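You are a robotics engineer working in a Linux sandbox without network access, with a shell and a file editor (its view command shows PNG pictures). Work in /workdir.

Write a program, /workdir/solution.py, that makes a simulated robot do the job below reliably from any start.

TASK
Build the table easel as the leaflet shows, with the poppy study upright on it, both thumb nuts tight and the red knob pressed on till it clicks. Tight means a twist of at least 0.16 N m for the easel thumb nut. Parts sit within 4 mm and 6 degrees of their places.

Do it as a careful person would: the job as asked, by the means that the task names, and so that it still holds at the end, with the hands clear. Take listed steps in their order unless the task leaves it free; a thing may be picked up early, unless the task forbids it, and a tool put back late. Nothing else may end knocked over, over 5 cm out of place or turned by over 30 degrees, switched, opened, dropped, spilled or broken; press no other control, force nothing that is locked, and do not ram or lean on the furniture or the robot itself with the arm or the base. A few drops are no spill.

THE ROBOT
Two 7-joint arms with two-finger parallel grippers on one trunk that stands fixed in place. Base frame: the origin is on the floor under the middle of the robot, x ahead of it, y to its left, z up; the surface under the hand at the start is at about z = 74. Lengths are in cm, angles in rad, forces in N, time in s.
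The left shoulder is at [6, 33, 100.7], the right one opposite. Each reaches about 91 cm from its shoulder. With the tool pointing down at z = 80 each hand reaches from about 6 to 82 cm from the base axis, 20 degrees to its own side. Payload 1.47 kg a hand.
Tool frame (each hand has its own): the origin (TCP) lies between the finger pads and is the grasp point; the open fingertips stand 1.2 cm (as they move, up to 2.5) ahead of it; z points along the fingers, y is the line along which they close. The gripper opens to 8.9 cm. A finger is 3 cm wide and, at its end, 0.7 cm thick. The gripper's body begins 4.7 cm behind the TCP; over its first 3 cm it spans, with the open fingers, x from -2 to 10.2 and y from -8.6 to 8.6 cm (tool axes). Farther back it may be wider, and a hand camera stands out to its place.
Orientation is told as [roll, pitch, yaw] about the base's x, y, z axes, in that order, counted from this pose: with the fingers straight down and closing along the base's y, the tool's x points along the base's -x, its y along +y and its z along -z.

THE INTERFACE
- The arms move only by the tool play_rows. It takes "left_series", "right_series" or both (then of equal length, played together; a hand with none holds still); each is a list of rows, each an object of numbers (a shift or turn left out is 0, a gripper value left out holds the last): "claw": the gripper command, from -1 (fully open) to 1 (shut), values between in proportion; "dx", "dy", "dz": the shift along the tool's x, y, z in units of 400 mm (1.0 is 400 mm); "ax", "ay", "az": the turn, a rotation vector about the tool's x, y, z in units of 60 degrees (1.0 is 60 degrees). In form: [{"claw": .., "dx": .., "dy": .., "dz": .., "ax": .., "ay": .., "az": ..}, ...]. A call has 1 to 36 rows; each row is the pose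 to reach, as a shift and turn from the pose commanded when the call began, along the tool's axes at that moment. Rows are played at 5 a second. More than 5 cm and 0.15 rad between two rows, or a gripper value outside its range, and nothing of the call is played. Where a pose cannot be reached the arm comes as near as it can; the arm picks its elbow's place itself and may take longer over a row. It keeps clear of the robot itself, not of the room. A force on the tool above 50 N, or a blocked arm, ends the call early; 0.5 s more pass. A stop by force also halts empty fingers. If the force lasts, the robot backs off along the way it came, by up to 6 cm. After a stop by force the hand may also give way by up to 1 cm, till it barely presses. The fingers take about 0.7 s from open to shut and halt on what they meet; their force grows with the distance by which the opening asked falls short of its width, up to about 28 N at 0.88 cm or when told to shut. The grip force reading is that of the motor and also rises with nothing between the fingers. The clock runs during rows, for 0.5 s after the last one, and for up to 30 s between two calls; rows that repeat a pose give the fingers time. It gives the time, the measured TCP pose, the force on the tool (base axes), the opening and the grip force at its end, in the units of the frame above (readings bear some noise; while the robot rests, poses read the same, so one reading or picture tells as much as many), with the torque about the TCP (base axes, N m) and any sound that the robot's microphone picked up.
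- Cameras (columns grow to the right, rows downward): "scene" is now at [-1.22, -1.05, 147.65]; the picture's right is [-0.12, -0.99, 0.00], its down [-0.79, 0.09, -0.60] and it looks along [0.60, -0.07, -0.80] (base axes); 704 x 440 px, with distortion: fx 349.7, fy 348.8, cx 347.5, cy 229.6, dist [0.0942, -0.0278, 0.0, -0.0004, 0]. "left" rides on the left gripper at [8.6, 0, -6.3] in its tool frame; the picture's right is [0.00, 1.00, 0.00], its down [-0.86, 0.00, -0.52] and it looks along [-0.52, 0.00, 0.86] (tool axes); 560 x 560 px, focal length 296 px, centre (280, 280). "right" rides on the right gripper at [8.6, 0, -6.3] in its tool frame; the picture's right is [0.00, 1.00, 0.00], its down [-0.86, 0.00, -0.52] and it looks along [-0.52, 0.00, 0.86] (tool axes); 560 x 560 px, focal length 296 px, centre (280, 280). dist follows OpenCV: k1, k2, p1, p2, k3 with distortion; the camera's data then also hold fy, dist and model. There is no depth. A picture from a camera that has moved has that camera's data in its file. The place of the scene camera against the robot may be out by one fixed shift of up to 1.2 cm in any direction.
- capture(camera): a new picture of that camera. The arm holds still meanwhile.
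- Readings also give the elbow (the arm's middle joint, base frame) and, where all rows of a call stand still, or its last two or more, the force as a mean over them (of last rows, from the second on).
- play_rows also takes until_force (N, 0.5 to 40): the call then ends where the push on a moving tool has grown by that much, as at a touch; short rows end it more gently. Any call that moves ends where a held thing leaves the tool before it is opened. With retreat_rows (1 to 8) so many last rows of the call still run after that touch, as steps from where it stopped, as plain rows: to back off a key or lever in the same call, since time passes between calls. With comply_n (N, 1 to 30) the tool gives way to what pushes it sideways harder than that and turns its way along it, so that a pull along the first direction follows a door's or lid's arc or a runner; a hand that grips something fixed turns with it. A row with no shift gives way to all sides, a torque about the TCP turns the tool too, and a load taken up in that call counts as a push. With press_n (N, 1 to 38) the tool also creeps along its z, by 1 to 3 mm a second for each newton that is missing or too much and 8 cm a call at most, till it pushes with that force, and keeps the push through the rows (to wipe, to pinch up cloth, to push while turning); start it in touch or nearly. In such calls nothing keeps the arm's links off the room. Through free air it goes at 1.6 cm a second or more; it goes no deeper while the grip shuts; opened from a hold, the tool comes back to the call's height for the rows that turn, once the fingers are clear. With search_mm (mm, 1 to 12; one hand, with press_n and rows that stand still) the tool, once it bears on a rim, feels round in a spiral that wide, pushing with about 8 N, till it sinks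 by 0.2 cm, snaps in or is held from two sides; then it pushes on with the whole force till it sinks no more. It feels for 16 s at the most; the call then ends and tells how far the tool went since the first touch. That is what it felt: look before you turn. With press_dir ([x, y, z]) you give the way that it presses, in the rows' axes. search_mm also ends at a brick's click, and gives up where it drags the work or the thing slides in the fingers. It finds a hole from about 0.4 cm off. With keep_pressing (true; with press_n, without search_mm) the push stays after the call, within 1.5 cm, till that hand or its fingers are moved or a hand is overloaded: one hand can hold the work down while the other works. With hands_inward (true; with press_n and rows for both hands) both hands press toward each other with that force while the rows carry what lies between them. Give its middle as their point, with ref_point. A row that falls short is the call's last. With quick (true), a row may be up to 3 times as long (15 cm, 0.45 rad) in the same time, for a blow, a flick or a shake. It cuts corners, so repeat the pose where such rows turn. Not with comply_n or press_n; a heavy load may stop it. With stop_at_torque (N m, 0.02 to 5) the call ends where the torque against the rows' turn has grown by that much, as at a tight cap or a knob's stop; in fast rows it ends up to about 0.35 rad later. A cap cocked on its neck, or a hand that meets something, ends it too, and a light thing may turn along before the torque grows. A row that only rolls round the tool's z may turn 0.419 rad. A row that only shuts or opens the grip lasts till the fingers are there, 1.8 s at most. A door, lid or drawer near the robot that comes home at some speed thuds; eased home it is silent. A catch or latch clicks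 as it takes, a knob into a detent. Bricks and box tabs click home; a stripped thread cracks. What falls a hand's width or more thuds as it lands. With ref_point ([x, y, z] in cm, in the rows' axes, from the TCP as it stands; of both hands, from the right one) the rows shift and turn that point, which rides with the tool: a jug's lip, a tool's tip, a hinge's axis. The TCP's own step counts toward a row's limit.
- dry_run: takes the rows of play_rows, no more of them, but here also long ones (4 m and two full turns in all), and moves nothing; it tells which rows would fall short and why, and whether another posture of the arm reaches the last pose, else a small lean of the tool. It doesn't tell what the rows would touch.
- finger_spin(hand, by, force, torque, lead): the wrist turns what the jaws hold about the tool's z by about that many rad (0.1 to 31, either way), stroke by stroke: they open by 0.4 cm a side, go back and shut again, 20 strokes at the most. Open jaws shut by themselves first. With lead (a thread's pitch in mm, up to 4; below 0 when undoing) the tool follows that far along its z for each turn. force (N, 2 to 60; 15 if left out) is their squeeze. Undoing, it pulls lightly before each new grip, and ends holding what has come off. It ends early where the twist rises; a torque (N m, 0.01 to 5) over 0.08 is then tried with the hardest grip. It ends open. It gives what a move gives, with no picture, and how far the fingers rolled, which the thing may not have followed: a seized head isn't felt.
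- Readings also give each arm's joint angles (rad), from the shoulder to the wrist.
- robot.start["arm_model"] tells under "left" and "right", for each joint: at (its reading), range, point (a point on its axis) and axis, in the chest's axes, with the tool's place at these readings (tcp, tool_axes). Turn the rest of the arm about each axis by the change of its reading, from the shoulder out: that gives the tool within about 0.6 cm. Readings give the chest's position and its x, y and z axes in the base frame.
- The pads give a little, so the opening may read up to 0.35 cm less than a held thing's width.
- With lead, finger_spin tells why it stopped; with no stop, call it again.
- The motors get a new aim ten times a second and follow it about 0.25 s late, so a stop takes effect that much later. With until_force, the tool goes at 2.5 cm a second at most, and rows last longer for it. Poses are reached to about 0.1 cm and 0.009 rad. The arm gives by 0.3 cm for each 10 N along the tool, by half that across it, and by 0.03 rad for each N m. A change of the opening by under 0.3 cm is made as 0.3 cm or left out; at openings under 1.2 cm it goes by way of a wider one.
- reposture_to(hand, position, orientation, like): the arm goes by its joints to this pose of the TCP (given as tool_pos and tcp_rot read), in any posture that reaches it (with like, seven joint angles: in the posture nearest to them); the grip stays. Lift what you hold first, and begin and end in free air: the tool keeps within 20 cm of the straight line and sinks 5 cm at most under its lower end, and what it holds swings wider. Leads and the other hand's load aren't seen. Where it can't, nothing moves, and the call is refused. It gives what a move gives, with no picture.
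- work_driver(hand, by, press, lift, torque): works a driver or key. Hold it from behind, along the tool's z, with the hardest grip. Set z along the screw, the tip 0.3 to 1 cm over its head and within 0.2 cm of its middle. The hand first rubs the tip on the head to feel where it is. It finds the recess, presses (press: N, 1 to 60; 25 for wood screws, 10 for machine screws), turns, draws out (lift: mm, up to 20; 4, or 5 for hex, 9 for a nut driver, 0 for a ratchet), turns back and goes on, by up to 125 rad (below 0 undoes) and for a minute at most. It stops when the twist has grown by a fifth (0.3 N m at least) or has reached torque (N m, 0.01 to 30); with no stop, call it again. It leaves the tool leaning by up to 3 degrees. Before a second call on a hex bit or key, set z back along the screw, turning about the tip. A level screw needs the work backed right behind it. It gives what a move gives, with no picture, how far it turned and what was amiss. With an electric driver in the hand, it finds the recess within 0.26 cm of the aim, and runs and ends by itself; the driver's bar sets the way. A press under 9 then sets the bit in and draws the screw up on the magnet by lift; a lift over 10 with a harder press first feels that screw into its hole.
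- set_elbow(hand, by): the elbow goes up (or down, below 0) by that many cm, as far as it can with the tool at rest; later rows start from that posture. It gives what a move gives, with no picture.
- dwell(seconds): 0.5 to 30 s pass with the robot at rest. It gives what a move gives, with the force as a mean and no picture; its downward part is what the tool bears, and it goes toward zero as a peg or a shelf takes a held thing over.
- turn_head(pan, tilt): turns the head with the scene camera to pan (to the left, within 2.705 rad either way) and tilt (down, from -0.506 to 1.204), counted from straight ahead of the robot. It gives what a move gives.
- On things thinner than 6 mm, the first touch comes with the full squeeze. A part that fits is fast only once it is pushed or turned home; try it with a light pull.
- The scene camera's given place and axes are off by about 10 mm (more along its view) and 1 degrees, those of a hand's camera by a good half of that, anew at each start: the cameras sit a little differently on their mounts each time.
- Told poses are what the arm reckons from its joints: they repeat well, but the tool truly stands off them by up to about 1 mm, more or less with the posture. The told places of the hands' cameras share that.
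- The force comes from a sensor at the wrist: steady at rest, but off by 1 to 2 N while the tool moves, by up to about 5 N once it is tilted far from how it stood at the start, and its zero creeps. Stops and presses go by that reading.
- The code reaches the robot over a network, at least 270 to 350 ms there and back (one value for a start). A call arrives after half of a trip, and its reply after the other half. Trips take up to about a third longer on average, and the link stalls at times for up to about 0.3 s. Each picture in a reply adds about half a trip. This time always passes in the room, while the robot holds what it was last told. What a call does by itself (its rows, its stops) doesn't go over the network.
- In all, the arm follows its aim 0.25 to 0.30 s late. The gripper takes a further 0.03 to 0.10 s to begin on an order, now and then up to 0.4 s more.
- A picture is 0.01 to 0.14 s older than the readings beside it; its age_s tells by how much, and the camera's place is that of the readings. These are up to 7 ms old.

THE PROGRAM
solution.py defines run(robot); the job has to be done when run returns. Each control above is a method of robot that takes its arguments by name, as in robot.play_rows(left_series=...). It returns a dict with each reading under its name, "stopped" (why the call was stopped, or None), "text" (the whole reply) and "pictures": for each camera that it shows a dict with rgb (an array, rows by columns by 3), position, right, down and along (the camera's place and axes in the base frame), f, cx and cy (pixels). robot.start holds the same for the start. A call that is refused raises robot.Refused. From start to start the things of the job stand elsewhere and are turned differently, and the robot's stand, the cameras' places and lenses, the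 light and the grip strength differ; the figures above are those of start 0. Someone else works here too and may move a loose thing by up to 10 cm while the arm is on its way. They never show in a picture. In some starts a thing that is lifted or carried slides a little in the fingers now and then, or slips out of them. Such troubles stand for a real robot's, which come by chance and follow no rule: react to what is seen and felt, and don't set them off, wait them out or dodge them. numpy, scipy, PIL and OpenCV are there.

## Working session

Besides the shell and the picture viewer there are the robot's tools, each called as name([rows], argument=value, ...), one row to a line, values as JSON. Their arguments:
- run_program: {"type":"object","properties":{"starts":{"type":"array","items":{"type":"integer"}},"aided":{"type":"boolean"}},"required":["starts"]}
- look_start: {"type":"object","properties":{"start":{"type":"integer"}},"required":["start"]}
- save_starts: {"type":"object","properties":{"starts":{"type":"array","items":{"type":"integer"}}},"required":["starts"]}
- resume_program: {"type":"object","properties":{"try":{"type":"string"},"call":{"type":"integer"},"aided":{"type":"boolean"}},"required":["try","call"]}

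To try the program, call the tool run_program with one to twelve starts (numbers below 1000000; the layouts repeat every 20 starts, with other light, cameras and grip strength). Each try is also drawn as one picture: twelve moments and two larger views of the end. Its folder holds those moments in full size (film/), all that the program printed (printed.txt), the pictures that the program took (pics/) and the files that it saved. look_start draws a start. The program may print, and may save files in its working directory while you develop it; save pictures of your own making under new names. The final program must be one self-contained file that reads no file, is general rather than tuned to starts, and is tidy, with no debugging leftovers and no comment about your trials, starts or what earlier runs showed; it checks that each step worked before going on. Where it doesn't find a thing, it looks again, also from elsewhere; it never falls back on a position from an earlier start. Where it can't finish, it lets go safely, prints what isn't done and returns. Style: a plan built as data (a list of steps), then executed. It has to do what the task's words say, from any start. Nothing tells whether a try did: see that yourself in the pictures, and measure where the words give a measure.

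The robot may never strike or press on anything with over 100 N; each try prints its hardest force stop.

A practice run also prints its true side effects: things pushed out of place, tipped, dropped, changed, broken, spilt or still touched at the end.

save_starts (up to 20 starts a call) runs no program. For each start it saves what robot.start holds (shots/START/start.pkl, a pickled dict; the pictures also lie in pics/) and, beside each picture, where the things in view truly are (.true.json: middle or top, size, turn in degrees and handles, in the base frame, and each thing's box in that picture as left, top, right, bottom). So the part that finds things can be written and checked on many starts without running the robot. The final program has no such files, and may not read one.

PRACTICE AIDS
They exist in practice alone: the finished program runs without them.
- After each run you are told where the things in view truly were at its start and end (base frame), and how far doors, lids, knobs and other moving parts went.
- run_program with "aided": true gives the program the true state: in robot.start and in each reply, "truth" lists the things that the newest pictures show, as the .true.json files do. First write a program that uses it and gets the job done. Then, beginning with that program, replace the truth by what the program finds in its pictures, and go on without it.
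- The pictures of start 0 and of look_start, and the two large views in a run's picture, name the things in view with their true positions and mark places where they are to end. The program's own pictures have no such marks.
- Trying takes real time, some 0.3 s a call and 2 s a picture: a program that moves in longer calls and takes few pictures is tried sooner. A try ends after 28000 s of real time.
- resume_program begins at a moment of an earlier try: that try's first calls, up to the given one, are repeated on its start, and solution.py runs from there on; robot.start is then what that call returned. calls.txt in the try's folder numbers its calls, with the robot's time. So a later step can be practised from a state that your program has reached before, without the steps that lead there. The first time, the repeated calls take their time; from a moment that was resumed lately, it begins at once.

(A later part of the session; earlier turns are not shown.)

```bash
cd /workdir; cat src/h_motion.py src/i_handle.py
```

```text
# ---------------------------------------------------------------------------- planning moves

@dataclass(eq=False)
class Stance:
    """How an arm meets a part: the tool's pose there, and its pose and posture on the approach."""
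    arm: Arm
    grip: Grip
    T: np.ndarray
    hover: np.ndarray
    q: np.ndarray
    cost: float
    tag: int = 0

    def sweep(self):
        """The room that the arm takes from the approach to the part."""
        linkage, way = self.arm.linkage, self.hover[:3, 3] - self.T[:3, 3]
        q = np.vstack([self.q, linkage.follow(self.q[None], self.T[None])[0]])
        hand = hand_boxes(self.grip.width + 2 * self.grip.play)
        return linkage.links(q) + hand.at(along(self.T, way, np.linspace(0, 1, 4)))


def seconds(q, other):
    """About how long an arm takes between two postures."""
    return abs(q - other).max(-1) / 0.75


class Mover:
    """Plans and makes the arms' moves through free air."""

    def __init__(self, robot, scene):
        self.scene = scene
        self.arms = [Arm(robot, "left"), Arm(robot, "right")]
        self.trunk = Boxes.of(((-12, -50, 60), (15, 50, 76)), ((-10, -9, 60), (6, 9, 160)), *(
            arm.linkage.shoulder + [(-8, -8, -27), (8, 8, 8)] for arm in self.arms))
        self.random = np.random.default_rng(1)

    def other(self, arm):
        return self.arms[arm is self.arms[0]]

    def obstacles(self, arm):
        return self.scene.room() + self.scene.boxes([arm.load])

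    def postures(self, arm, tools, obstacles, way=None):
        """The easiest clear posture for each tool pose, and its cost: infinite if there is none.
        With a way, the posture is that for the pose shifted by it, and must lead back."""
        best, costs = np.zeros((len(tools), 7)), np.full(len(tools), np.inf)
        if not len(tools):
            return best, costs
        linkage = arm.linkage
        index, q = linkage.solve(tools)
        cost = np.zeros(len(index))
        for share in (0, 0.5, 1) if len(index) and way is not None else [0] * bool(len(index)):
            if share:
                q, reached = linkage.follow(q, along(tools[index], way, [share])[:, 0], 5)
                cost[~reached] = np.inf
            room = linkage.gaps(q, obstacles)
            cost += np.where(room > 1, 0.05 * (3 - room), np.inf)
            cost += linkage.strain(q)[0] / (1 if way is None else 3)
        cost += 0.08 * seconds(q, arm.joints)
        for k in np.argsort(-cost):
            best[index[k]], costs[index[k]] = q[k], cost[k]
        return best, costs

    def stances(self, wishes, parts, way, things):
        """Stances for the wishes (arm, grip) on a part at any of its poses, coming from way and
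        clear of the things' boxes. Each is tagged with the index of its pose."""
        room = self.scene.room() + self.trunk
        shares = np.linspace(0, 1, int(np.linalg.norm(way) / 2.5) + 2)
        clear = {}
        for grip in {grip: None for _, grip in wishes}:
            hand = hand_boxes(grip.width + 2 * grip.play) + hand_boxes(grip.width)[:4]
            tools = np.reshape(parts, (-1, 4, 4)) @ grip.T
            tags = np.flatnonzero((tools[:, 2, 2] < 0.05) & (hand.gaps(tools, room, 0.2) > 0.05))
            gaps = hand.gaps(along(tools[tags], way, shares), things, 1.3).reshape(-1, len(shares))
            clear[grip] = [(tag, tools[tag], grip.cost + 1.5 * max(0.7 - gap.min(), 0))
                           for tag, gap in zip(tags, gaps) if gap.min() > 0.08 and gap[-1] > 0.6]
        found = []
        for arm in self.arms:
            options = [(grip, *entry) for who, grip in wishes if who is arm for entry in clear[grip]]
            q, costs = self.postures(arm, np.array([o[2] for o in options]),
                                     self.scene.room() + things, way)
            found += [Stance(arm, grip, T, pose(way) @ T, q[k], cost + costs[k], tag)
                      for k, (grip, tag, T, cost) in enumerate(options) if costs[k] < np.inf]
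        return sorted(found, key=lambda stance: stance.cost)

    def gaps(self, arm, q, obstacles):
        """Tool poses for the postures, and the least gap between arm and obstacles in each."""
        tools = arm.linkage.forward(q)[0]
        return tools, np.minimum(arm.hand().gaps(tools, obstacles + self.trunk, 3.5),
                                 arm.linkage.gaps(q, obstacles, 3.5))

    def passable(self, arm, a, b, obstacles):
        """Whether the joints can go straight from one posture to another. The gap to the
        obstacles may be small near the ends and must be wide between them."""
        tools, gaps = self.gaps(arm, np.linspace(a, b, int(abs(b - a).max() / 0.05) + 3), obstacles)
        gone = np.r_[0, np.cumsum(np.linalg.norm(np.diff(tools[:, :3, 3], axis=0), axis=1))]
        needed = np.minimum(gaps[0] + 0.15 * gone, gaps[-1] + 0.15 * (gone[-1] - gone))
        return (gaps > np.minimum(needed - np.clip(needed / 2, 0.05, 0.4), 3.2)).all()

    def raised(self, arm, q):
        """The posture, and the same with the hand higher up or drawn in."""
        T = arm.linkage.forward(q[None])[0][0]
        inward = unit((arm.linkage.shoulder - T[:3, 3]) * (1, 1, 0))
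        ways = [7 * Z, 15 * Z + 4 * inward, 24 * Z + 12 * inward, 4 * Z - 12 * T[:3, 2],
                8 * Z + 12 * inward, -5 * T[:3, 2]]
        goals = np.array([pose(way) @ T for way in ways])
        others, reached = arm.linkage.follow(np.tile(q, (len(goals), 1)), goals, 10)
        return np.vstack([q, others[reached]])

    def route(self, arm, q, obstacles):
        """The quickest clear list of postures that leads to q, or None."""
        linkage, random, n = arm.linkage, self.random, 90
        starts, ends = self.raised(arm, arm.joints), self.raised(arm, q)
        share = np.clip(random.uniform(-0.2, 1.2, (n, 1)) + random.normal(0, 0.3, (n, 7)), 0, 1)
        mixed = (1 - share) * random.choice(starts, n) + share * random.choice(ends, n)
        mixed[:, 1] -= random.uniform(0, 0.7, n)
        mixed[:, 0] += random.normal(0, 0.2, n)
        nodes = np.vstack([starts[1:], ends[1:], np.clip(mixed, linkage.low, linkage.high)])
        nodes = np.vstack([arm.joints, q, nodes[self.gaps(arm, nodes, obstacles)[1] > 2.5]])
        costs = 1.2 + seconds(nodes[:, None], nodes) + 0.05 * abs(nodes[:, None] - nodes).sum(2)
        passable = functools.cache(lambda a, b: self.passable(arm, nodes[a], nodes[b], obstacles))
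        for _ in range(400):
            lengths, onward = dijkstra(costs, indices=1, return_predecessors=True)
            if lengths[0] == np.inf:
                break
            route = [0]
            while route[-1] != 1:
                route.append(onward[route[-1]])
            closed = next((leg for leg in zip(route, route[1:]) if not passable(*leg)), None)
            if closed is None:
                return nodes[route[1:]]
            costs[closed] = costs[closed[::-1]] = np.inf
        return None

    def go(self, arm, goal, q):
        """Swings the arm to a pose and posture; tells whether there was a clear way."""
        route = self.route(arm, q, self.obstacles(arm) + self.other(arm).boxes())
        for stop in [] if route is None else route:
            arm.swing(stop, goal if np.array_equal(stop, q) else None)
        return route is not None

    def travel(self, arm, goal, q, needed=None, opening=WIDE_OPEN):
        """Takes the tool to the goal in posture q. The other arm makes way unless it is engaged;
        needed is further room that it must not take up. An empty hand travels wide open, or with
        the given opening where it would not fit otherwise."""
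        other = self.other(arm)
        self.withdraw(arm)
        if not arm.load and hand_boxes(WIDE_OPEN).at(goal).touch(self.obstacles(arm), 1.2):
            arm.set_fingers(min(opening, arm.opening))
        else:
            self.spread(arm)
        needed = arm.linkage.links(q[None]) + arm.hand().at(goal) + (needed or Boxes())
        if (needed.touch(other.boxes(), 2.5) and not other.engaged) or not self.go(arm, goal, q):
            if not other.engaged:
                self.retire(other)
            if not self.go(arm, goal, q):
                raise Trouble(f"there is no clear way for the {arm.side} arm")
        self.spread(arm)

    def spread(self, arm):
        """Opens an empty hand wide, out of its camera's way, where there is room."""
        obstacles = self.obstacles(arm) + self.other(arm).boxes()
        if not arm.load and not hand_boxes(WIDE_OPEN).at(arm.tool).touch(obstacles, 0.8):
            arm.set_fingers(WIDE_OPEN)

    def retire(self, arm, first_try=True):
        """Takes an arm out of the way, to its own side; the other goes first if it bars the way."""
        self.withdraw(arm)
        spot = pose((32, np.sign(arm.linkage.shoulder[1]) * 44, 108), DOWN)
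        if np.linalg.norm(spot[:3, 3] - arm.tool[:3, 3]) < 3:
            return
        tools = np.array([spot @ turn(Z, k * PI / 6) for k in range(12)])
        q, costs = self.postures(arm, tools, self.obstacles(arm) + self.other(arm).boxes())
        best = np.argmin(costs + 0.3 * seconds(q, arm.joints))
        if costs[best] < np.inf and self.go(arm, tools[best], q[best]):
            return
        if not first_try or self.other(arm).engaged:
            raise Trouble(f"the {arm.side} arm cannot make way")
        self.retire(self.other(arm), False)
        self.withdraw(arm, 2.5)
        self.retire(arm, False)

    def withdraw(self, arm, wanted=0.5):
        """Backs the hand out in a straight line, if it stands close to anything."""
        obstacles = self.obstacles(arm) + self.other(arm).boxes()
        now = arm.hand().at(arm.tool).clearance(obstacles).min()
        if now >= wanted:
            return
        back, inward = -arm.tool[:3, 2], unit((arm.linkage.shoulder - arm.tool[:3, 3]) * (1, 1, 0))
        lengths, options = np.arange(1.0, 21.0), []
        for rank, way in enumerate(unit([back, Z, back + Z, back + 0.5 * inward, Z + inward, inward])):
            tools = along(arm.tool, way, lengths)
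            q, reached = arm.linkage.follow(np.tile(arm.joints, (len(tools), 1)), tools, 8)
            gaps, links = arm.hand().gaps(tools, obstacles), arm.linkage.gaps(q, obstacles)
            worst = np.minimum.accumulate(np.where(reached, np.minimum(gaps, links), -9))
            merit = np.minimum(gaps, 2.2) + 8 * np.minimum(worst - min(now, 0.25), 0)
            options += zip(merit - 0.03 * lengths - 0.1 * rank, tools)
        arm.move(max(options, key=lambda option: option[0])[1], step=2.5)

    def crossed(self, arm, q, taken):
        """For each posture, whether the taken room lies between it and the arm's own side."""
        outward = -np.sign(arm.linkage.shoulder[1] * arm.linkage.axes[0, 2])
        swung = (q[:, None] - np.outer([0.15, 0.3, 0.5], [outward, 0.3, 0, 0, 0, 0, 0])).reshape(-1, 7)
        return self.gaps(arm, swung, taken)[1].reshape(-1, 3).min(1) < 2.5

    def viewpoint(self, arm, point, taken, flaw, reach=(15, 25), heights=(0.25, 1.15)):
        """A tool pose and posture from which the arm's camera sees a point, with the arm clear of
        the taken room. flaw(tool) rates what the picture would lack."""
        n, random = 800, self.random
        bearing, height = random.uniform(-PI, PI, n), random.uniform(*heights, n)
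        out = np.column_stack([np.cos(bearing) * np.cos(height), np.sin(bearing) * np.cos(height),
                               np.sin(height)])
        sight = unit(random.normal(size=(n, 3)) * 0.12 - out)
        right = unit(np.cross(random.normal(size=(n, 3)) * 0.8 - Z, sight))
        cameras = np.tile(SAME, (n, 1, 1))
        cameras[:, :3] = np.stack([right, np.cross(sight, right), sight,
                                   point + out * random.uniform(*reach, (n, 1))], 2)
        tools = np.vstack([[arm.tool], cameras @ inv(CAMERA)])
        obstacles = self.obstacles(arm) + taken
        clear = (arm.hand().gaps(tools, obstacles + self.trunk, 2.5) > 2.2) & (tools[:, 2, 2] < 0.1)
        here = clear[0] and not arm.linkage.links(arm.joints[None]).touch(obstacles, 1.5)
        tools = tools[1:][clear[1:]][:250]
        q, costs = self.postures(arm, tools, obstacles + taken.grown(1.5))
        costs += 0.3 + 0.05 * seconds(q, arm.joints) + 3 * self.crossed(arm, q, taken)
        options = [(costs[k] + flaw(tools[k]), tools[k], q[k])
                   for k in np.argsort(costs)[:30] if costs[k] < np.inf]
        options += [(flaw(arm.tool), arm.tool, None)] * bool(here)
        LOG("viewpoints", len(tools), len(options), np.sort([o[0] for o in options])[:3])
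        return [option[1:] for option in sorted(options, key=lambda option: option[0])]

    def take_viewpoint(self, arm, *arguments, **options):
        for tool, q in self.viewpoint(arm, *arguments, **options)[:6]:
            try:
                if q is not None:
                    self.travel(arm, tool, q)
                return True
            except Trouble as trouble:
                LOG("viewpoint failed:", trouble)
                if arm.reply["stopped"]:
                    raise
        return False


# ---------------------------------------------------------------------------- handling parts

class Handler(Mover):
    """Finds loose parts, takes them up and sets them down."""
    LIFT = 8 * Z
    work_room = Boxes()    # where parts are better not set down

    def look(self, *arms):
        return [arm.capture(self.other(arm)) for arm in arms]

    def overview(self, arm, spots):
        """Pictures straight down, or nearly so, from camera positions with the hand's yaw and lean."""
        views = []
        for position, yaw, lean in spots:
            T = pose(axes=DOWN) @ turn(Z, yaw) @ turn(Y, lean)
            tools = np.array([shift(*(position - (T @ CAMERA)[:3, 3]))
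                              @ T @ turn(Z, slack) for slack in (0, 0.4, -0.4)])
            q, costs = self.postures(arm, tools, self.obstacles(arm))
            best = np.argmin(costs + (0, 1, 1))
            if costs[best] < np.inf:
                self.travel(arm, tools[best], q[best])
                views += self.look(arm)
        return views

    def survey(self, aside=0.0):
        """Pictures of the whole table from both hands."""
        views = []
        for arm, y, side in zip(self.arms, (14, -30), (1, -1)):
            views += self.overview(arm, [((31, y + aside, 116), 0, 0.25),
                                         ((44, y - aside, 116), side * PI / 2, 0.25),
                                         ((60, y + aside, 116), PI, 0.54)])
        return views

    def views_round(self, point, height=32):
        """Pictures of a place on the table from three sides."""
        arm = self.arms[bool(point[1] < -4)]
        out = (point - arm.linkage.shoulder) * (1, 1, 0)
        middle = arm.linkage.shoulder * (1, 1, 0) + unit(out) * np.clip(np.linalg.norm(out), 32, 58)
        bearing = -np.arctan2(out[1], out[0])
        spots = []
        for swing, lean in ((PI, 0.54), (PI / 2, 0.3), (-PI / 2, 0.3)):
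            side = (pose(axes=DOWN) @ turn(Z, bearing + swing))[:3, 0]
            spots.append((middle + (TABLE + height) * Z + side * (0.54 - lean) * height,
                          bearing + swing, lean))
        return self.overview(arm, spots)

    def take_stock(self):
        """Calibrates the cameras and finds everything, looking again for what is missing."""
        scene, views = self.scene, []
        for aside in (0, 9, -9):
            views += self.survey(aside)
            if not scene.base.guess and scene.calibrate(views):
                for arm in self.arms[::-1]:
                    x, y = scene.base.T[:2, 3]
                    views += self.overview(arm, [((min(x - 3, 62), y, 106), PI, 0.54)])
                scene.calibrate(views)
            if scene.base.guess:
                scene.chart_table(views)
                scene.take_stock(views)
                scene.refine(views)
                scene.chart_table(views)
            LOG("missing", [t.kind.name for t in scene.things if not t.guess])
            if len(scene.known()) == len(scene.things):
                return
        raise Trouble("not found: " + ", ".join(t.kind.name for t in scene.things if not t.guess))

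    def relocate(self, thing, near):
        """Looks for a thing that is not where it was thought to be."""
        thing.guess, thing.carrier, views = None, None, []
        for more in (lambda: self.look(*self.arms), lambda: self.views_round(near), self.survey,
                     lambda: self.survey(9)):
            views += more()
            if self.scene.find(thing, views, ways=None):
                LOG("found again:", thing.kind.name, thing.T[:3, 3])
                return
        raise Trouble(f"the {thing.kind.name} cannot be found")

    def picks(self, thing, wishes):
        """Stances for taking a thing where it is; a grip that has failed on it costs more."""
        parts = [thing.T @ T for T in thing.kind.turns]
        found = self.stances(wishes, parts, self.LIFT, self.scene.boxes([thing]))
        for stance in found:
            stance.cost += thing.misses[stance.arm, stance.grip]
        return sorted(found, key=lambda stance: stance.cost)

    def sight(self, arm, thing):
        """Measures a loose thing from where the hand stands; tells whether it is there."""
        guess, before, views = thing.guess, thing.guess.T, self.look(arm)
        for wide in (1.5, 4):
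            guess.T = before
            if self.scene.measure(views, [thing], wide)[0] > 0.55:
                return True
        guess.T = before
        return False

    def grasp(self, thing, stance):
        """Closes the hand on a thing. If a look shows it elsewhere, it is only found again."""
        arm, grip = stance.arm, stance.grip
        opening = grip.width + 2 * grip.play
        LOG("grasp", thing.kind.name, arm.side, thing.kind.grips.index(grip), round(stance.cost, 2), stance.T[:3, 3])
        self.travel(arm, stance.hover, stance.q, stance.sweep(), opening)
        if not self.sight(arm, thing):
            self.relocate(thing, thing.T[:3, 3])
            return False
        part = thing.T @ thing.kind.turns[stance.tag]
        if thing.kind.axis is not None:
            part = pose(part[:3, 3], aligned(stance.T @ inv(grip.T), part, thing.kind.axis))
        goal = part @ grip.T
        LOG("off by", gap(goal, stance.T))
        if (gap(goal, stance.T) > np.array([1.0, 0.2])).any():
            return False
        sides = hand_boxes(opening + 2).at(along(goal, self.LIFT, [0.35, 0.6]))
        above = pose(self.LIFT * (1 if sides.touch(self.scene.boxes([thing]), 0.5) else 0.6)) @ goal
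        arm.move(above, opening=opening)
        if arm.move(goal, step=0.5, until_force=5) and self.still_there(arm, thing):
            arm.set_fingers(0)
            if -0.5 < arm.opening - grip.width < 0.3:
                thing.set(inv(arm.tool) @ part, arm, shift(0, 0, finger_reach(grip.width) - 0.7))
                arm.load, arm.grip = thing, grip
                return True
            arm.set_fingers(opening)
        LOG("missed")
        thing.misses[arm, grip] += 1
        arm.move(pose(self.LIFT) @ goal)
        return False

    def still_there(self, arm, thing):
        """Whether a last look from between the open fingers leaves no doubt about the thing."""
        seen, nudge = self.scene.sightings(thing, self.look(arm)), Guess(cm=0.1, rad=0.01)
        seen[0].chain = seen[0].chain + [nudge]
        fit(seen, [nudge])
        LOG("still there", len(seen[0]), support(seen), SHOW([seen[0].view], seen))
        return len(seen[0]) < 40 or support(seen) > 0.45

    def take(self, thing, stance):
        """Grasps and lifts a thing, and sees how it sits in the fingers."""
        if not self.grasp(thing, stance):
            return False
        arm = stance.arm
        arm.move(pose(Z) @ arm.aim, pose(self.LIFT) @ arm.aim)
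        self.check_load(arm)
        return True

    def check_load(self, arm, *others, untouched=False):
        """Measures the held thing anew, with any things that it is to meet."""
        things = [arm.load, *others]
        if not arm.holds():
            raise Trouble(f"the {arm.load.kind.name} is no longer in the fingers")
        views = self.look(arm, self.other(arm)) if others else self.look(arm)
        guesses = [t.guess for t in things] + [view.chain[1] for view in views]
        before, results = [(g.T, g.home, g.cov) for g in guesses], []
        for bounds in (1, 3, 8):
            for guess, state in zip(guesses, before):
                guess.T, guess.home, guess.cov = state
            shares = self.scene.measure(views, things, bounds, untouched and bounds == 1)
            results.append((shares[0] - 0.05 * np.log(bounds), bounds, shares, [g.T for g in guesses]))
            if results[-1][0] > 0.68:
                break
        _, bounds, shares, poses = max(results, key=lambda result: result[0])
        for guess, T in zip(guesses, poses):
            guess.T = T
        LOG("bounds", bounds)
        LOG("in hand", to_twist(inv(arm.load.guess.nominal) @ arm.load.guess.T))
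        if bounds > 1:
            arm.load.guess.settle((1, 0, 1, 0, 1, 0))
        if others and shares[-1] < 0.55:
            self.scene.base.guess = None
            raise Trouble("the base is not where it was")

    def held(self, arm):
        """The grip that the hand has on its load, as last seen."""
        return Grip(inv(arm.load.local), arm.grip.width, 0, arm.grip.play)

    def let_go(self, arm, grip):
        arm.load, arm.engaged = None, False
        arm.set_fingers(min(grip.width + 2 * grip.play, WIDE_OPEN))
        self.withdraw(arm, 1.5)

    def set_down(self, arm, stance):
        """Carries the load to a stance over the table and leaves it there."""
        thing = arm.load
        self.travel(arm, stance.hover, stance.q, stance.sweep())
        part = stance.T @ inv(stance.grip.T)
        self.check_load(arm)
        goal = part @ inv(thing.local)
        arm.move(pose(2 * Z) @ goal, pose(0.8 * Z) @ goal, step=2.5)
        arm.move(pose(-0.3 * Z) @ goal, step=0.12, until_force=2.5)
        thing.set(part)
        self.let_go(arm, arm.grip)

    def spots(self, thing, keep_out):
        """Free places on the table for a thing, the likeliest to serve first."""
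        scene, kind = self.scene, thing.kind
        x, y = np.mgrid[scene.near_edge + 3:78:3, -54:40:3].reshape(2, -1)
        points = np.column_stack([x, y, np.full(len(x), TABLE)])
        reach = np.min([np.linalg.norm((points - arm.linkage.shoulder)[:, :2], axis=1)
                        for arm in self.arms], 0)
        cost = 0.03 * np.linalg.norm(points - thing.T[:3, 3], axis=1) + ((reach - 46) / 14) ** 2
        yaws = np.arange(12) * PI / 6 if kind.axis is not Z else [0]
        poses = np.array([pose(p) @ turn(Z, yaw) @ kind.rests[0] for p in points for yaw in yaws])
        boxes = kind.shape.body.at(poses)
        gaps = np.minimum(boxes.clearance(scene.boxes([thing])), boxes.clearance(keep_out) + 1.0)
        cells = np.clip(Chart.cells(boxes.grown(0.5).corners()), 0, np.array(Chart.SIZE) - 1)
        gaps[~ndimage.binary_erosion(scene.bare, iterations=4)[cells[..., 0], cells[..., 1]].all(1)] = 0
        gaps[(boxes.middle - boxes.extent())[:, 1] < -50] = 0
        gaps = gaps.reshape(len(poses), -1).min(1)
        cost = np.repeat(cost, len(yaws)) + 0.5 * (3 - gaps) + self.random.uniform(0, 0.6, len(poses))
        order = np.argsort(cost + 3 * (kind.shape.body.gaps(poses, self.work_room) < 0))
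        return poses[order[gaps[order] > 1.3]]

    def putting(self, thing, nows, laters, keep_out):
        """A stance for setting a thing down with one of the wishes in nows (with their costs),
        such that one of those in laters can take it up again."""
        spots, turns, things = self.spots(thing, keep_out), thing.kind.turns, self.scene.boxes([thing])
        size = 24 if len(turns) < 8 else 4
        for first in range(0, min(len(spots), 16 * size), size):
            parts = [T @ spin for T in spots[first:first + size] for spin in turns]
            again = {}
            for s in self.stances(laters, parts, self.LIFT, things)[::-1]:
                again[s.tag // len(turns)] = s.cost + laters[s.arm, s.grip]
            parts = [T for k, T in enumerate(parts) if k // len(turns) in again]
            options = [(s.cost + nows[s.arm, s.grip] + again[sorted(again)[s.tag // len(turns)]], s)
                       for s in (self.stances(nows, parts, self.LIFT, things) if parts else [])]
            if options:
                return min(options, key=lambda option: option[0])[1]
        raise Trouble(f"there is no free place for the {thing.kind.name}")

    def set_aside(self, arm, laters, keep_out=Boxes()):
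        self.set_down(arm, self.putting(arm.load, {(arm, self.held(arm)): 0}, laters, keep_out))

    def shift_thing(self, thing, laters, keep_out=Boxes()):
        """Moves a loose thing to a place from which one of the wishes in laters can take it."""
        for _ in range(4):
            picks = {}
            for s in self.picks(thing, list(itertools.product(self.arms, thing.kind.grips)))[::-1]:
                picks[s.arm, s.grip] = s
            if not picks:
                raise Trouble(f"no hand can get at the {thing.kind.name}")
            nows = {wish: s.cost for wish, s in sorted(picks.items(), key=lambda p: p[1].cost)[:8]}
            put = self.putting(thing, nows, laters, keep_out)
            if self.take(thing, picks[put.arm, put.grip]):
                found = self.stances([(put.arm, self.held(put.arm))], [put.T @ inv(put.grip.T)],
                                     self.LIFT, self.scene.boxes([thing]))
                if found:
                    self.set_down(put.arm, found[0])
                else:
                    self.set_aside(put.arm, laters, keep_out)
                return
        raise Trouble(f"the {thing.kind.name} could not be taken up")

    def handy(self, kind):
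        """The wishes with which a kind of part is usually built in."""
        return {(arm, grip): grip.cost for arm in self.arms for grip in kind.grips if grip.cost < 0.5}

    def clear(self, boxes):
        """Moves the loose parts that lie within the boxes to places outside them."""
        for thing in self.scene.movable():
            if thing.shape.hull.at(thing.T).touch(boxes):
                LOG("clearing", thing.kind.name)
                self.shift_thing(thing, self.handy(thing.kind), boxes.grown(0.5))
```

```bash
cd /workdir; cat src/j_build.py
```

```text
# ---------------------------------------------------------------------------- the plan

@dataclass(eq=False)
class Step:
    """One step of the leaflet.

    seat: the part's pose on the base. approach: where it comes from, in the base's axes.
    gates: the holes or posts that it meets on the way, each as a list of (point on the part,
    name of an earlier step, point on that step's part). way: its direction of travel, in its own
    axes. finish: the Builder method that brings it home from the last gate.
    """
    name: str
    kind: str
    seat: np.ndarray = None
    approach: tuple = ()
    gates: tuple = ()
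    finish: str = "bottom_out"
    way: tuple = (0, 0, -1)
    drop: float = 0.0
    force: float = 8.0
    peek: tuple = ()


FOOT = 0.8    # height of the uprights' and the mast's feet in the base
THREAD_PITCH = 1.0    # mm
NUT_TORQUE = 0.22    # N m, with a margin over the 0.16 that counts as tight
O = (0, 0, 0)
SIDES = (("right", 7.5), ("left", -7.5))
PLAN = [
    Step("base", "base"),
    *(Step(f"{side} upright", "upright", shift(x, 2, FOOT), (0, 0, 5.2),
           [[(O, "base", (x, 2, 2.8))]]) for side, x in SIDES),
    *(Step(f"{side} brace", "brace", shift(x, 4.825, 0.8), (0, 1.8, 5),
           [[((0, 0.225, 0), "base", (x, 5.05, 2.8))]]) for side, x in SIDES),
    *(Step(f"{side} pin", "pin", shift(x, 2, FOOT + 5.6), (0, -6.4, 0),
           [[((0, 2.6, 0), f"{side} upright", (0, -0.8, 5.6))]], "slide_home", (0, 1, 0), force=2.0)
      for side, x in SIDES),
    Step("ledge", "ledge", shift(0, 1.05, FOOT + 6), (0, 0, 16),
         [[((x, 0.95, 0), f"{side} upright", (0, 0, 17.3)) for side, x in SIDES]],
         peek=(0, -3.5, 3.6)),
    Step("mast", "mast", shift(0, 2, FOOT), (0, 0, 10.7),
         [[(O, "ledge", (0, 0.95, 1.4))], [(O, "base", (0, 2, 2.8))]]),
    Step("cross rail", "rail", shift(0, 2, FOOT + 17.3), (0, 0, 9.3),
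         [[(O, "mast", (0, 0, 23.6))],
          [((x, 0, 0), f"{side} upright", (0, 0, 19.7)) for side, x in SIDES]], peek=(0, -3, 2)),
    *(Step(f"{side} washer", "washer", shift(x, 2, FOOT + 18.5), (0, 0, 4),
           [[(O, f"{side} upright", (0, 0, 19.7))]], drop=0.35) for side, x in SIDES),
    *(Step(f"{side} thumb nut", "nut", shift(x, 2, FOOT + 18.8), (0, 0, 4),
           [[(O, f"{side} upright", (0, 0, 19.7))]], "screw_down") for side, x in SIDES),
    Step("poppy study", "study", shift(0, -0.62, FOOT + 7.42) @ turn(X, -0.08), (0, -2, 4),
         [[(O, "ledge", (0, -1.65, 2.2))]]),
    Step("top clamp", "clamp", shift(0, 1.5, FOOT + 20.5), (0, 0, 6.2),
         [[((0, 0.5, 0.6), "mast", (0, 0, 23.6))]]),
    Step("red knob", "knob", shift(0, 2, FOOT + 23.6), (0, 0, 3.6),
         [[(O, "mast", (0, 0, 24.4))]], "click_on"),
    Step("water pot", "pot", shift(-7, -5, 0.8), (0, -1, 5), [[(O, "base", (-7, -5, 2.8))]]),
    Step("brush beaker", "beaker", shift(7, -5, 0.8), (0, -1, 5), [[(O, "base", (7, -5, 2.8))]]),
]


# ---------------------------------------------------------------------------- building

def flat(x, y, yaw):
    """A pose on the table, or an array of them."""
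    T = np.tile(SAME, np.shape(x) + (1, 1))
    T[..., :3, :3] = Rotation.from_rotvec(np.multiply.outer(yaw, Z)).as_matrix()
    T[..., 0, 3], T[..., 1, 3], T[..., 2, 3] = x, y, TABLE
    return T


class Builder(Handler):
    """Carries out the steps of the plan."""
    WORK_ROOM = Boxes.of(((-16, -20, 0), (16, 14, 9)))
    STANDOFF = 0.45

    def __init__(self, robot):
        super().__init__(robot, Scene())
        self.built = {}
        self.site = None

    # ---- the base is turned side-on to the robot, so that one hand has each of its faces

    def base_tracks(self, goals):
        """Ways for the base to the goals, as rows of (x, y, yaw), each with a cost."""
        T = self.scene.base.T
        start, share = np.r_[T[:2, 3], yaw_of(T)], np.linspace(0, 1, 9)[1:, None]
        for goal in goals:
            for dx, dy, turned in [(None, None, 0.5), (0, 5, 0), (0, -5, 0)] + list(
                    itertools.product((-8, -4), (-4, 0, 4), (0, 0.3))):
                via = (start + goal) / 2 if dx is None else start + (dx, dy, turned * (goal - start)[2])
                length = np.linalg.norm((via - start)[:2]) + np.linalg.norm((goal - via)[:2])
                yield (0.05 * length + 0.3 * (dx is not None),
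                       np.vstack([start + share * (via - start), via + share * (goal - via)]))

    def best_tracks(self, goals):
        """For each goal the way that disturbs the fewest parts and no fixture, and its cost."""
        scene, base = self.scene, self.scene.base
        costs, tracks = map(np.array, zip(*self.base_tracks(goals)))
        swept = base.shape.hull.at(flat(*tracks.reshape(-1, 3).T))
        for thing in scene.known([base] + scene.riders()):
            boxes = thing.shape.body.at(thing.T)
            now = base.shape.hull.at(base.T).clearance(boxes)[0]
            gaps = swept.clearance(boxes, 2).reshape(len(tracks), -1)
            costs += (gaps.min(1) < min(1.0, now - 0.2)) * (3 if thing in scene.movable() else 100)
        overhang = scene.near_edge - (swept.middle - swept.extent())[:, 0].reshape(len(tracks), -1)
        costs += 100 * (overhang[:, -1] > -0.5)
        best = costs.reshape(len(goals), -1).argmin(1) + np.arange(len(goals)) * len(costs) // len(goals)
        return tracks[best], costs[best]

    def rehearse(self, site):
        """How awkward the steps would be for the arms with the base at a site."""
        scene, base, costs = self.scene, flat(*site), []
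        gone, built = scene.movable() + [scene.base], scene.base.shape.hull.at(base)
        for step in PLAN[1:]:
            wishes = self.fitting(KINDS[step.kind])
            if step.kind in ("pin", "study"):
                for thing in scene.every(step.kind):
                    wishes = {(s.arm, s.grip): 0 for s in self.picks(thing, wishes)} or wishes
                gone = gone + scene.every(step.kind)
            found = self.seatings(step, wishes, base, scene.boxes(gone) + built)
            costs.append(found[0].cost if found else 50)
            built += KINDS[step.kind].shape.hull.at(base @ step.seat)
        LOG("rehearsed", site, round(sum(costs), 1), np.round(costs, 1))
        return sum(costs)

    def choose_site(self):
        """A place for the base at which the hands can do every step."""
        sites = np.array(list(itertools.product(np.arange(44, 60, 2.5), np.arange(-16, 9, 3.0),
                                                (-0.3, -0.15, 0, 0.15, 0.3))))
        costs = self.best_tracks(sites)[1]
        promise, tried = costs + (((sites - (51, -6, 0)) / (6, 7, 0.25)) ** 2).sum(1), []
        while promise.min() < 100 and len(tried) < (4 if min(tried, default=[50])[0] < 50 else 14):
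            k = promise.argmin()
            tried.append((costs[k] + self.rehearse(sites[k]), k))
            promise += 4 * np.exp(-(((sites - sites[k]) / (3, 3.5, 0.18)) ** 2).sum(1))
        if not tried:
            raise Trouble("there is no room to turn the base")
        return sites[min(tried)[1]]

    def drag(self, track):
        """Drags the base along as much of the track as one grip allows."""
        base, options = self.scene.base, []
        obstacles = self.scene.room() + self.scene.boxes([base] + self.scene.riders())
        for stance in self.picks(base, list(itertools.product(self.arms, base.kind.grips))):
            linkage, tools = stance.arm.linkage, track @ stance.grip.T
            hand = hand_boxes(stance.grip.width + 2 * stance.grip.play)
            gaps = hand.gaps(tools, obstacles)
            q, count = linkage.follow(stance.q[None], stance.T[None])[0], 0
            for tool, room in zip(tools, gaps):
                q, reached = linkage.follow(q, tool[None], 5)
                if (not reached[0] or room < 0.4 or linkage.strain(q)[0][0] > 2
                        or linkage.links(q).touch(obstacles, 1.5)):
                    break
                count += 1
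            options.append((stance.cost - 5 * count / len(track), count, stance))
        _, count, stance = min([o for o in options if o[1]] or [(0, 0, None)], key=lambda o: o[0])
        if not count:
            raise Trouble("no hand can get at the base")
        arm = stance.arm
        swept = hand_boxes(WIDE_OPEN).at(track[:count] @ stance.grip.T)
        if self.other(arm).boxes().touch(swept.grown(12)):
            self.retire(self.other(arm))
        if self.grasp(base, stance):
            LOG("drag", count, "of", len(track))
            try:
                lifted = [pose(0.12 * Z) @ T @ inv(base.local) for T in track[:count]]
                arm.play(arm.path(pose(0.12 * Z) @ arm.aim, *lifted, step=1.8)
                         + [pose(-0.12 * Z) @ lifted[-1]])
            finally:
                base.set(SAME, pivot=SAME)
                T = arm.tool @ inv(stance.grip.T)
                base.guess = Guess(flat(*T[:2, 3], yaw_of(T)))
                self.let_go(arm, stance.grip)
            arm.move(pose(self.LIFT / 2) @ arm.aim)
            self.spread(arm)
            if not self.sight(arm, base):
                self.relocate(base, base.T[:3, 3])

    def place_base(self):
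        """Brings the base to its site, or back there if it has strayed far."""
        base = self.scene.base
        if self.site is None:
            self.site = self.choose_site()
            self.work_room = self.WORK_ROOM.at(flat(*self.site))
        for _ in range(7):
            if (gap(base.T, flat(*self.site)) < np.array((3, 0.2) if self.built else (1.2, 0.08))).all():
                base.seat, self.built["base"] = SAME, base
                return
            for arm in self.arms:
                if arm.load:
                    self.set_aside(arm, self.handy(arm.load.kind))
            tracks, costs = self.best_tracks([self.site])
            LOG("base track", costs[0], tracks[0][[7, 15]])
            if costs[0] > 100:
                self.site = None
                raise Trouble("the base's way is blocked")
            self.clear(base.shape.hull.grown(0.75).at(flat(*tracks[0].T)))
            self.drag(flat(*tracks[0].T))
        raise Trouble("the base could not be turned")

    # ---- fetching a part

    def fitting(self, kind):
        """The wishes with which a kind of part may be built in."""
        return [(arm, grip) for arm in self.arms for grip in kind.grips if grip.cost < 5]

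    def seatings(self, step, wishes, base, things):
        """Stances for putting a part in its place. An arm that reaches round to the other arm's
        side of the easel leaves that little room to watch from."""
        seat = base @ step.seat @ pose(-step.drop * np.array(step.way))
        found = self.stances(wishes, [seat @ T for T in KINDS[step.kind].turns],
                             base[:3, :3] @ step.approach, things)
        for s in found:
            wrist = moved(s.T, -22 * Z) - seat[:3, 3]
            s.cost += 0.15 * max(-wrist[1] * np.sign(s.arm.linkage.shoulder[1]), 0)
        return sorted(found, key=lambda stance: stance.cost)

    def fetch(self, step):
        """Gets the step's part into a hand so that it can be put in place; gives that stance."""
        scene, kind = self.scene, KINDS[step.kind]

        def seatings(wishes, without):
            return self.seatings(step, wishes, scene.base.T, scene.boxes(without))

        for _ in range(8):
            for arm in self.arms:
                if arm.load and arm.load.kind is kind:
                    found = seatings([(arm, self.held(arm))], [arm.load])
                    if found:
                        return found[0]
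                if arm.load:
                    self.set_aside(arm, self.handy(arm.load.kind))
            things = [t for t in scene.loose() if t.kind is kind]
            finals = {(s.arm, s.grip): s.cost
                      for s in seatings(self.fitting(kind), things if len(things) == 1 else [])[::-1]}
            if not finals:
                blocked = seatings(self.fitting(kind), scene.movable())
                if not blocked:
                    raise Trouble("no hand reaches the place")
                self.clear(blocked[0].sweep().grown(1.2))
                continue
            options = [(s.cost + finals[s.arm, s.grip], thing, s)
                       for thing in things for s in self.picks(thing, finals)]
            if options:
                self.take(*min(options, key=lambda option: option[0])[1:])
            else:
                LOG("relay", kind.name)
                self.shift_thing(things[0], finals)
        raise Trouble(f"no {kind.name} could be taken up in a way that serves")

    # ---- putting it in

    def gate_pose(self, step, gate):
        """The pose in which the part just meets a gate."""
        hosts = [self.built[name] for _, name, _ in gate]
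        own = np.array([point for point, _, _ in gate], float)
        theirs = np.array([moved(host.T, point) for host, (_, _, point) in zip(hosts, gate)])
        if len(gate) == 1:
            axes = (hosts[0].T @ inv(hosts[0].seat) @ step.seat)[:3, :3]
        else:
            axes = (self.scene.base.T @ step.seat)[:3, :3]
            across = (theirs[0] - theirs[1]) @ axes
            axes = axes @ turn(Z, np.arctan2(across[1], across[0]))[:3, :3]
        return pose(theirs.mean(0) - axes @ own.mean(0), axes)

    def hosts(self, gate):
        return list({self.built[name]: None for name in [n for _, n, _ in gate] + ["base"]})

    def blindness(self, tools, subjects, points, way):
        """How far, in cm, cameras on hands at these poses leave the part's place against its
        hosts in doubt, across its way. Subjects are (shape, pose), the part first."""
        fixed = Boxes.join(shape.core.at(T) for shape, T in subjects) + self.scene.boxes(
            [arm.load for arm in self.arms], "core")
        hands = Boxes.join(hand_boxes(opening).at(tool)[:-3] for tool, opening in tools)
        total = np.tile(np.eye(3) / 0.3 ** 2, (len(points), 1, 1))
        for tool, _ in tools:
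            camera = tool @ CAMERA
            eye, known = camera[:3, 3], np.tile(np.eye(3), (2, len(points), 1, 1))
            for k, (shape, T) in enumerate(subjects):
                edge, tangents = shape.outline(moved(inv(T), eye), 0.03)
                edge, tangents = moved(T, edge), tangents @ T[:3, :3].T
                local = moved(inv(camera), edge)
                keep = (abs(local[:, :2]).max(1) < 0.85 * local[:, 2]) & ~(fixed + hands).hide(edge, eye)
                pull = unit(np.cross(tangents, edge - eye)) * 500 / np.linalg.norm(local, axis=1)[:, None]
                near = keep / (1 + (np.linalg.norm(edge - points[:, None], axis=2) / 3.5) ** 2)
                known[min(k, 1)] += np.einsum("pn,ni,nj->pij", near, pull, pull)
            total += np.linalg.inv(np.linalg.inv(known).sum(0))
        across = np.eye(3) - 0.9 * np.outer(way, way)
        return np.sqrt(np.einsum("ij,pji->p", across, np.linalg.inv(total)).max())

    def watch(self, step, gate, stance):
        """Brings the free hand's camera to where it best sees the part meet the gate."""
        arm, watcher = stance.arm, self.other(stance.arm)
        meeting = self.gate_pose(step, gate)
        way = meeting[:3, :3] @ step.way
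        part = pose(-self.STANDOFF * way) @ meeting
        holder = part @ arm.load.kind.turns[stance.tag] @ inv(arm.load.local)
        points = moved(meeting, [point for point, _, _ in gate])
        subjects = [(arm.load.shape, part)] + [(host.shape, host.T) for host in self.hosts(gate)]
        taken = stance.sweep() + arm.boxes() + arm.load.shape.hull.at(part)
        spread = np.ptp(points, axis=0).max()

        def flaw(tool):
            return 40 * self.blindness([(holder, arm.opening), (tool, WIDE_OPEN)], subjects, points, way)

        if not self.take_viewpoint(watcher, points.mean(0), taken, flaw,
                                   reach=(14 + spread / 4, 24 + spread / 4)):
            self.retire(watcher)

    def line_up(self, step, gate, stance):
        """Brings the part to just before a gate, by sight; gives the way and the distance left."""
        arm, thing = stance.arm, stance.arm.load
        own, spin = [point for point, _, _ in gate], inv(thing.kind.turns[stance.tag])
        if step.peek and gate is step.gates[0]:
            goal = self.gate_pose(step, gate) @ pose(step.peek) @ inv(thing.T @ spin) @ arm.tool
            arm.move(pose(max(goal[2, 3] - arm.aim[2, 3], 0) * Z) @ arm.aim, goal, step=2)
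        for attempt in range(8):
            self.check_load(arm, *self.hosts(gate), untouched=attempt > 0)
            wanted = self.gate_pose(step, gate) @ pose(-self.STANDOFF * np.array(step.way))
            off = moved(inv(wanted) @ thing.T @ spin, own) - own
            way, ahead = wanted[:3, :3] @ step.way, (off @ step.way).mean()
            aside = np.linalg.norm(np.cross(off, step.way), axis=1).max()
            LOG("line up", off.round(3).tolist(), to_twist(inv(wanted) @ thing.T @ spin)[3:])
            if (aside < 0.03 + 0.02 * attempt and abs(ahead) < 0.25
                    and gap(wanted, thing.T @ spin)[1] < 0.025):
                return way, self.STANDOFF - ahead
            goal = wanted @ inv(thing.T @ spin) @ arm.tool
            detour = [pose(way * ahead) @ goal] if ahead < -0.5 else []
            arm.move(*detour, goal, step=1.2)
        raise Trouble(f"the {step.kind} cannot be lined up")

    def push(self, arm, way, distance, force, step=0.1):
        """Moves along a way until the push grows by force; gives how far the tool went."""
        start = arm.tool[:3, 3]
        arm.move(pose(distance * way) @ arm.aim, step=step, until_force=force)
        LOG("pushed", round((arm.tool[:3, 3] - start) @ way, 2), "of", round(distance, 2))
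        return (arm.tool[:3, 3] - start) @ way

    def feel(self, arm, way, force):
        """Lets the part feel round for its hole; gives how far it went on."""
        start = arm.tool[:3, 3]
        if force > 7:
            arm.press([arm.aim], way, force, search_mm=3)
        else:
            side = unit(np.cross(way, (1, 2, 3)))
            spiral = [pose(0.03 * np.sqrt(k) * moved(turn(way, 2.2 * np.sqrt(8 * k)), side)) @ arm.aim
                      for k in range(30)]
            arm.press(spiral + [arm.aim] * 2, way, force)
        LOG("felt", arm.tool[:3, 3] - start, arm.force)
        return (arm.tool[:3, 3] - start) @ way

    def enter(self, step, gate, stance):
        """Gets the part into a gate; gives the way and how deep it went."""
        arm = stance.arm
        for attempt in range(4):
            way, before = self.line_up(step, gate, stance)
            depth = self.push(arm, way, before + 0.6, min(step.force, 3)) - before
            if 0.1 < depth < 0.5:
                depth += self.push(arm, way, 0.7 - depth, min(step.force + 1, 5))
            if depth < 0.35:
                depth += self.feel(arm, way, step.force)
            if depth > 0.35:
                return way, depth
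            arm.move(pose(-(depth + self.STANDOFF) * way) @ arm.aim)
        raise Trouble(f"the {step.kind} does not go in")

    def remaining(self, step, gate):
        """How far the part travels from a gate to its seat."""
        point, name, host_point = gate[0]
        way = step.seat[:3, :3] @ step.way
        return (moved(step.seat, point) - moved(self.built[name].seat, host_point)) @ way

    def bottom_out(self, step, stance):
        gate = step.gates[-1]
        way, depth = self.enter(step, gate, stance)
        left = self.remaining(step, gate) - step.drop - depth
        if left > 0.9:
            left -= self.push(stance.arm, way, left - 0.5, 7, step=0.4)
        if left > -0.3:
            left -= self.push(stance.arm, way, left + 0.4, 4)
        LOG("left", left)
        if left > 0.35:
            raise Trouble(f"the {step.kind} is stuck on its way")

    def slide_home(self, step, stance):
        gate = step.gates[-1]
        way, depth = self.enter(step, gate, stance)
        left = self.remaining(step, gate) - depth
        if left - self.push(stance.arm, way, left, 4, step=0.25) > 0.25:
            raise Trouble(f"the {step.kind} is stuck on its way")

    def screw_down(self, step, stance):
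        """Sets the nut on its stud and turns it till it is tight."""
        arm = stance.arm
        way, before = self.line_up(step, step.gates[-1], stance)
        self.push(arm, way, before + 0.7, 3)
        for _ in range(5):
            arm.command("finger_spin", hand=arm.side, by=31, lead=THREAD_PITCH, torque=NUT_TORQUE)
            arm.aim = arm.tool
            LOG("SPIN", arm.tool[:3, 3], arm.reply.get("fingers rolled"), arm.reply.get("strokes"), arm.reply.get("heard"))
            if "torque asked for" in (arm.reply["stopped"] or ""):
                return
        raise Trouble("the nut does not get tight")

    def click_on(self, step, stance):
        """Presses the knob on, harder each time, till it is heard to click."""
        arm = stance.arm
        way, before = self.line_up(step, step.gates[-1], stance)
        self.push(arm, way, before + 0.5, 5)
        for force in (15, 15, 10, 8):
            self.push(arm, way, 1.5, force, step=0.2)
            LOG("CLICK", arm.tool[:3, 3], arm.force, arm.reply.get("heard"))
            if arm.reply.get("heard"):
                return
        raise Trouble("the knob does not click")

    def put_in(self, step):
        stance = self.fetch(step)
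        arm, thing = stance.arm, stance.arm.load
        LOG("seating", arm.side, round(stance.cost, 2))
        self.travel(arm, stance.hover, stance.q, stance.sweep())
        arm.engaged = True
        for gate in step.gates:
            self.watch(step, gate, stance)
            if gate is not step.gates[-1]:
                self.enter(step, gate, stance)
        getattr(self, step.finish)(step, stance)
        thing.seat = step.seat
        thing.set(step.seat, self.scene.base, step.seat)
        self.built[step.name] = thing
        self.let_go(arm, arm.grip)
        self.spread(arm)
        self.scene.measure(self.look(*self.arms), [thing, self.scene.base], 2)
        LOG("seated", step.name, to_twist(inv(step.seat) @ thing.local))

    def recover(self):
        """Backs both hands off and finds out where things are after a mishap."""
        scene, near = self.scene, 50 * X
        for arm in self.arms:
            if arm.load:
                arm.play([arm.aim] * 3, 0)
            if arm.load and not arm.holds():
                arm.load.guess, arm.load, near = None, None, arm.tool[:3, 3]
            self.withdraw(arm, 1.5)
            self.spread(arm)
            arm.engaged = False
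        for thing in scene.things:
            if not thing.guess:
                self.relocate(thing, flat(*self.site)[:3, 3] if thing is scene.base else near)

    def do(self, step):
        """Carries out a step, starting it afresh after a mishap."""
        for attempt in range(4):
            try:
                if attempt:
                    self.recover()
                self.place_base()
                if step.name not in self.built:
                    self.put_in(step)
                return
            except Trouble as trouble:
                LOG("TROUBLE", trouble)
                reason = str(trouble)
        raise Trouble(reason)
```

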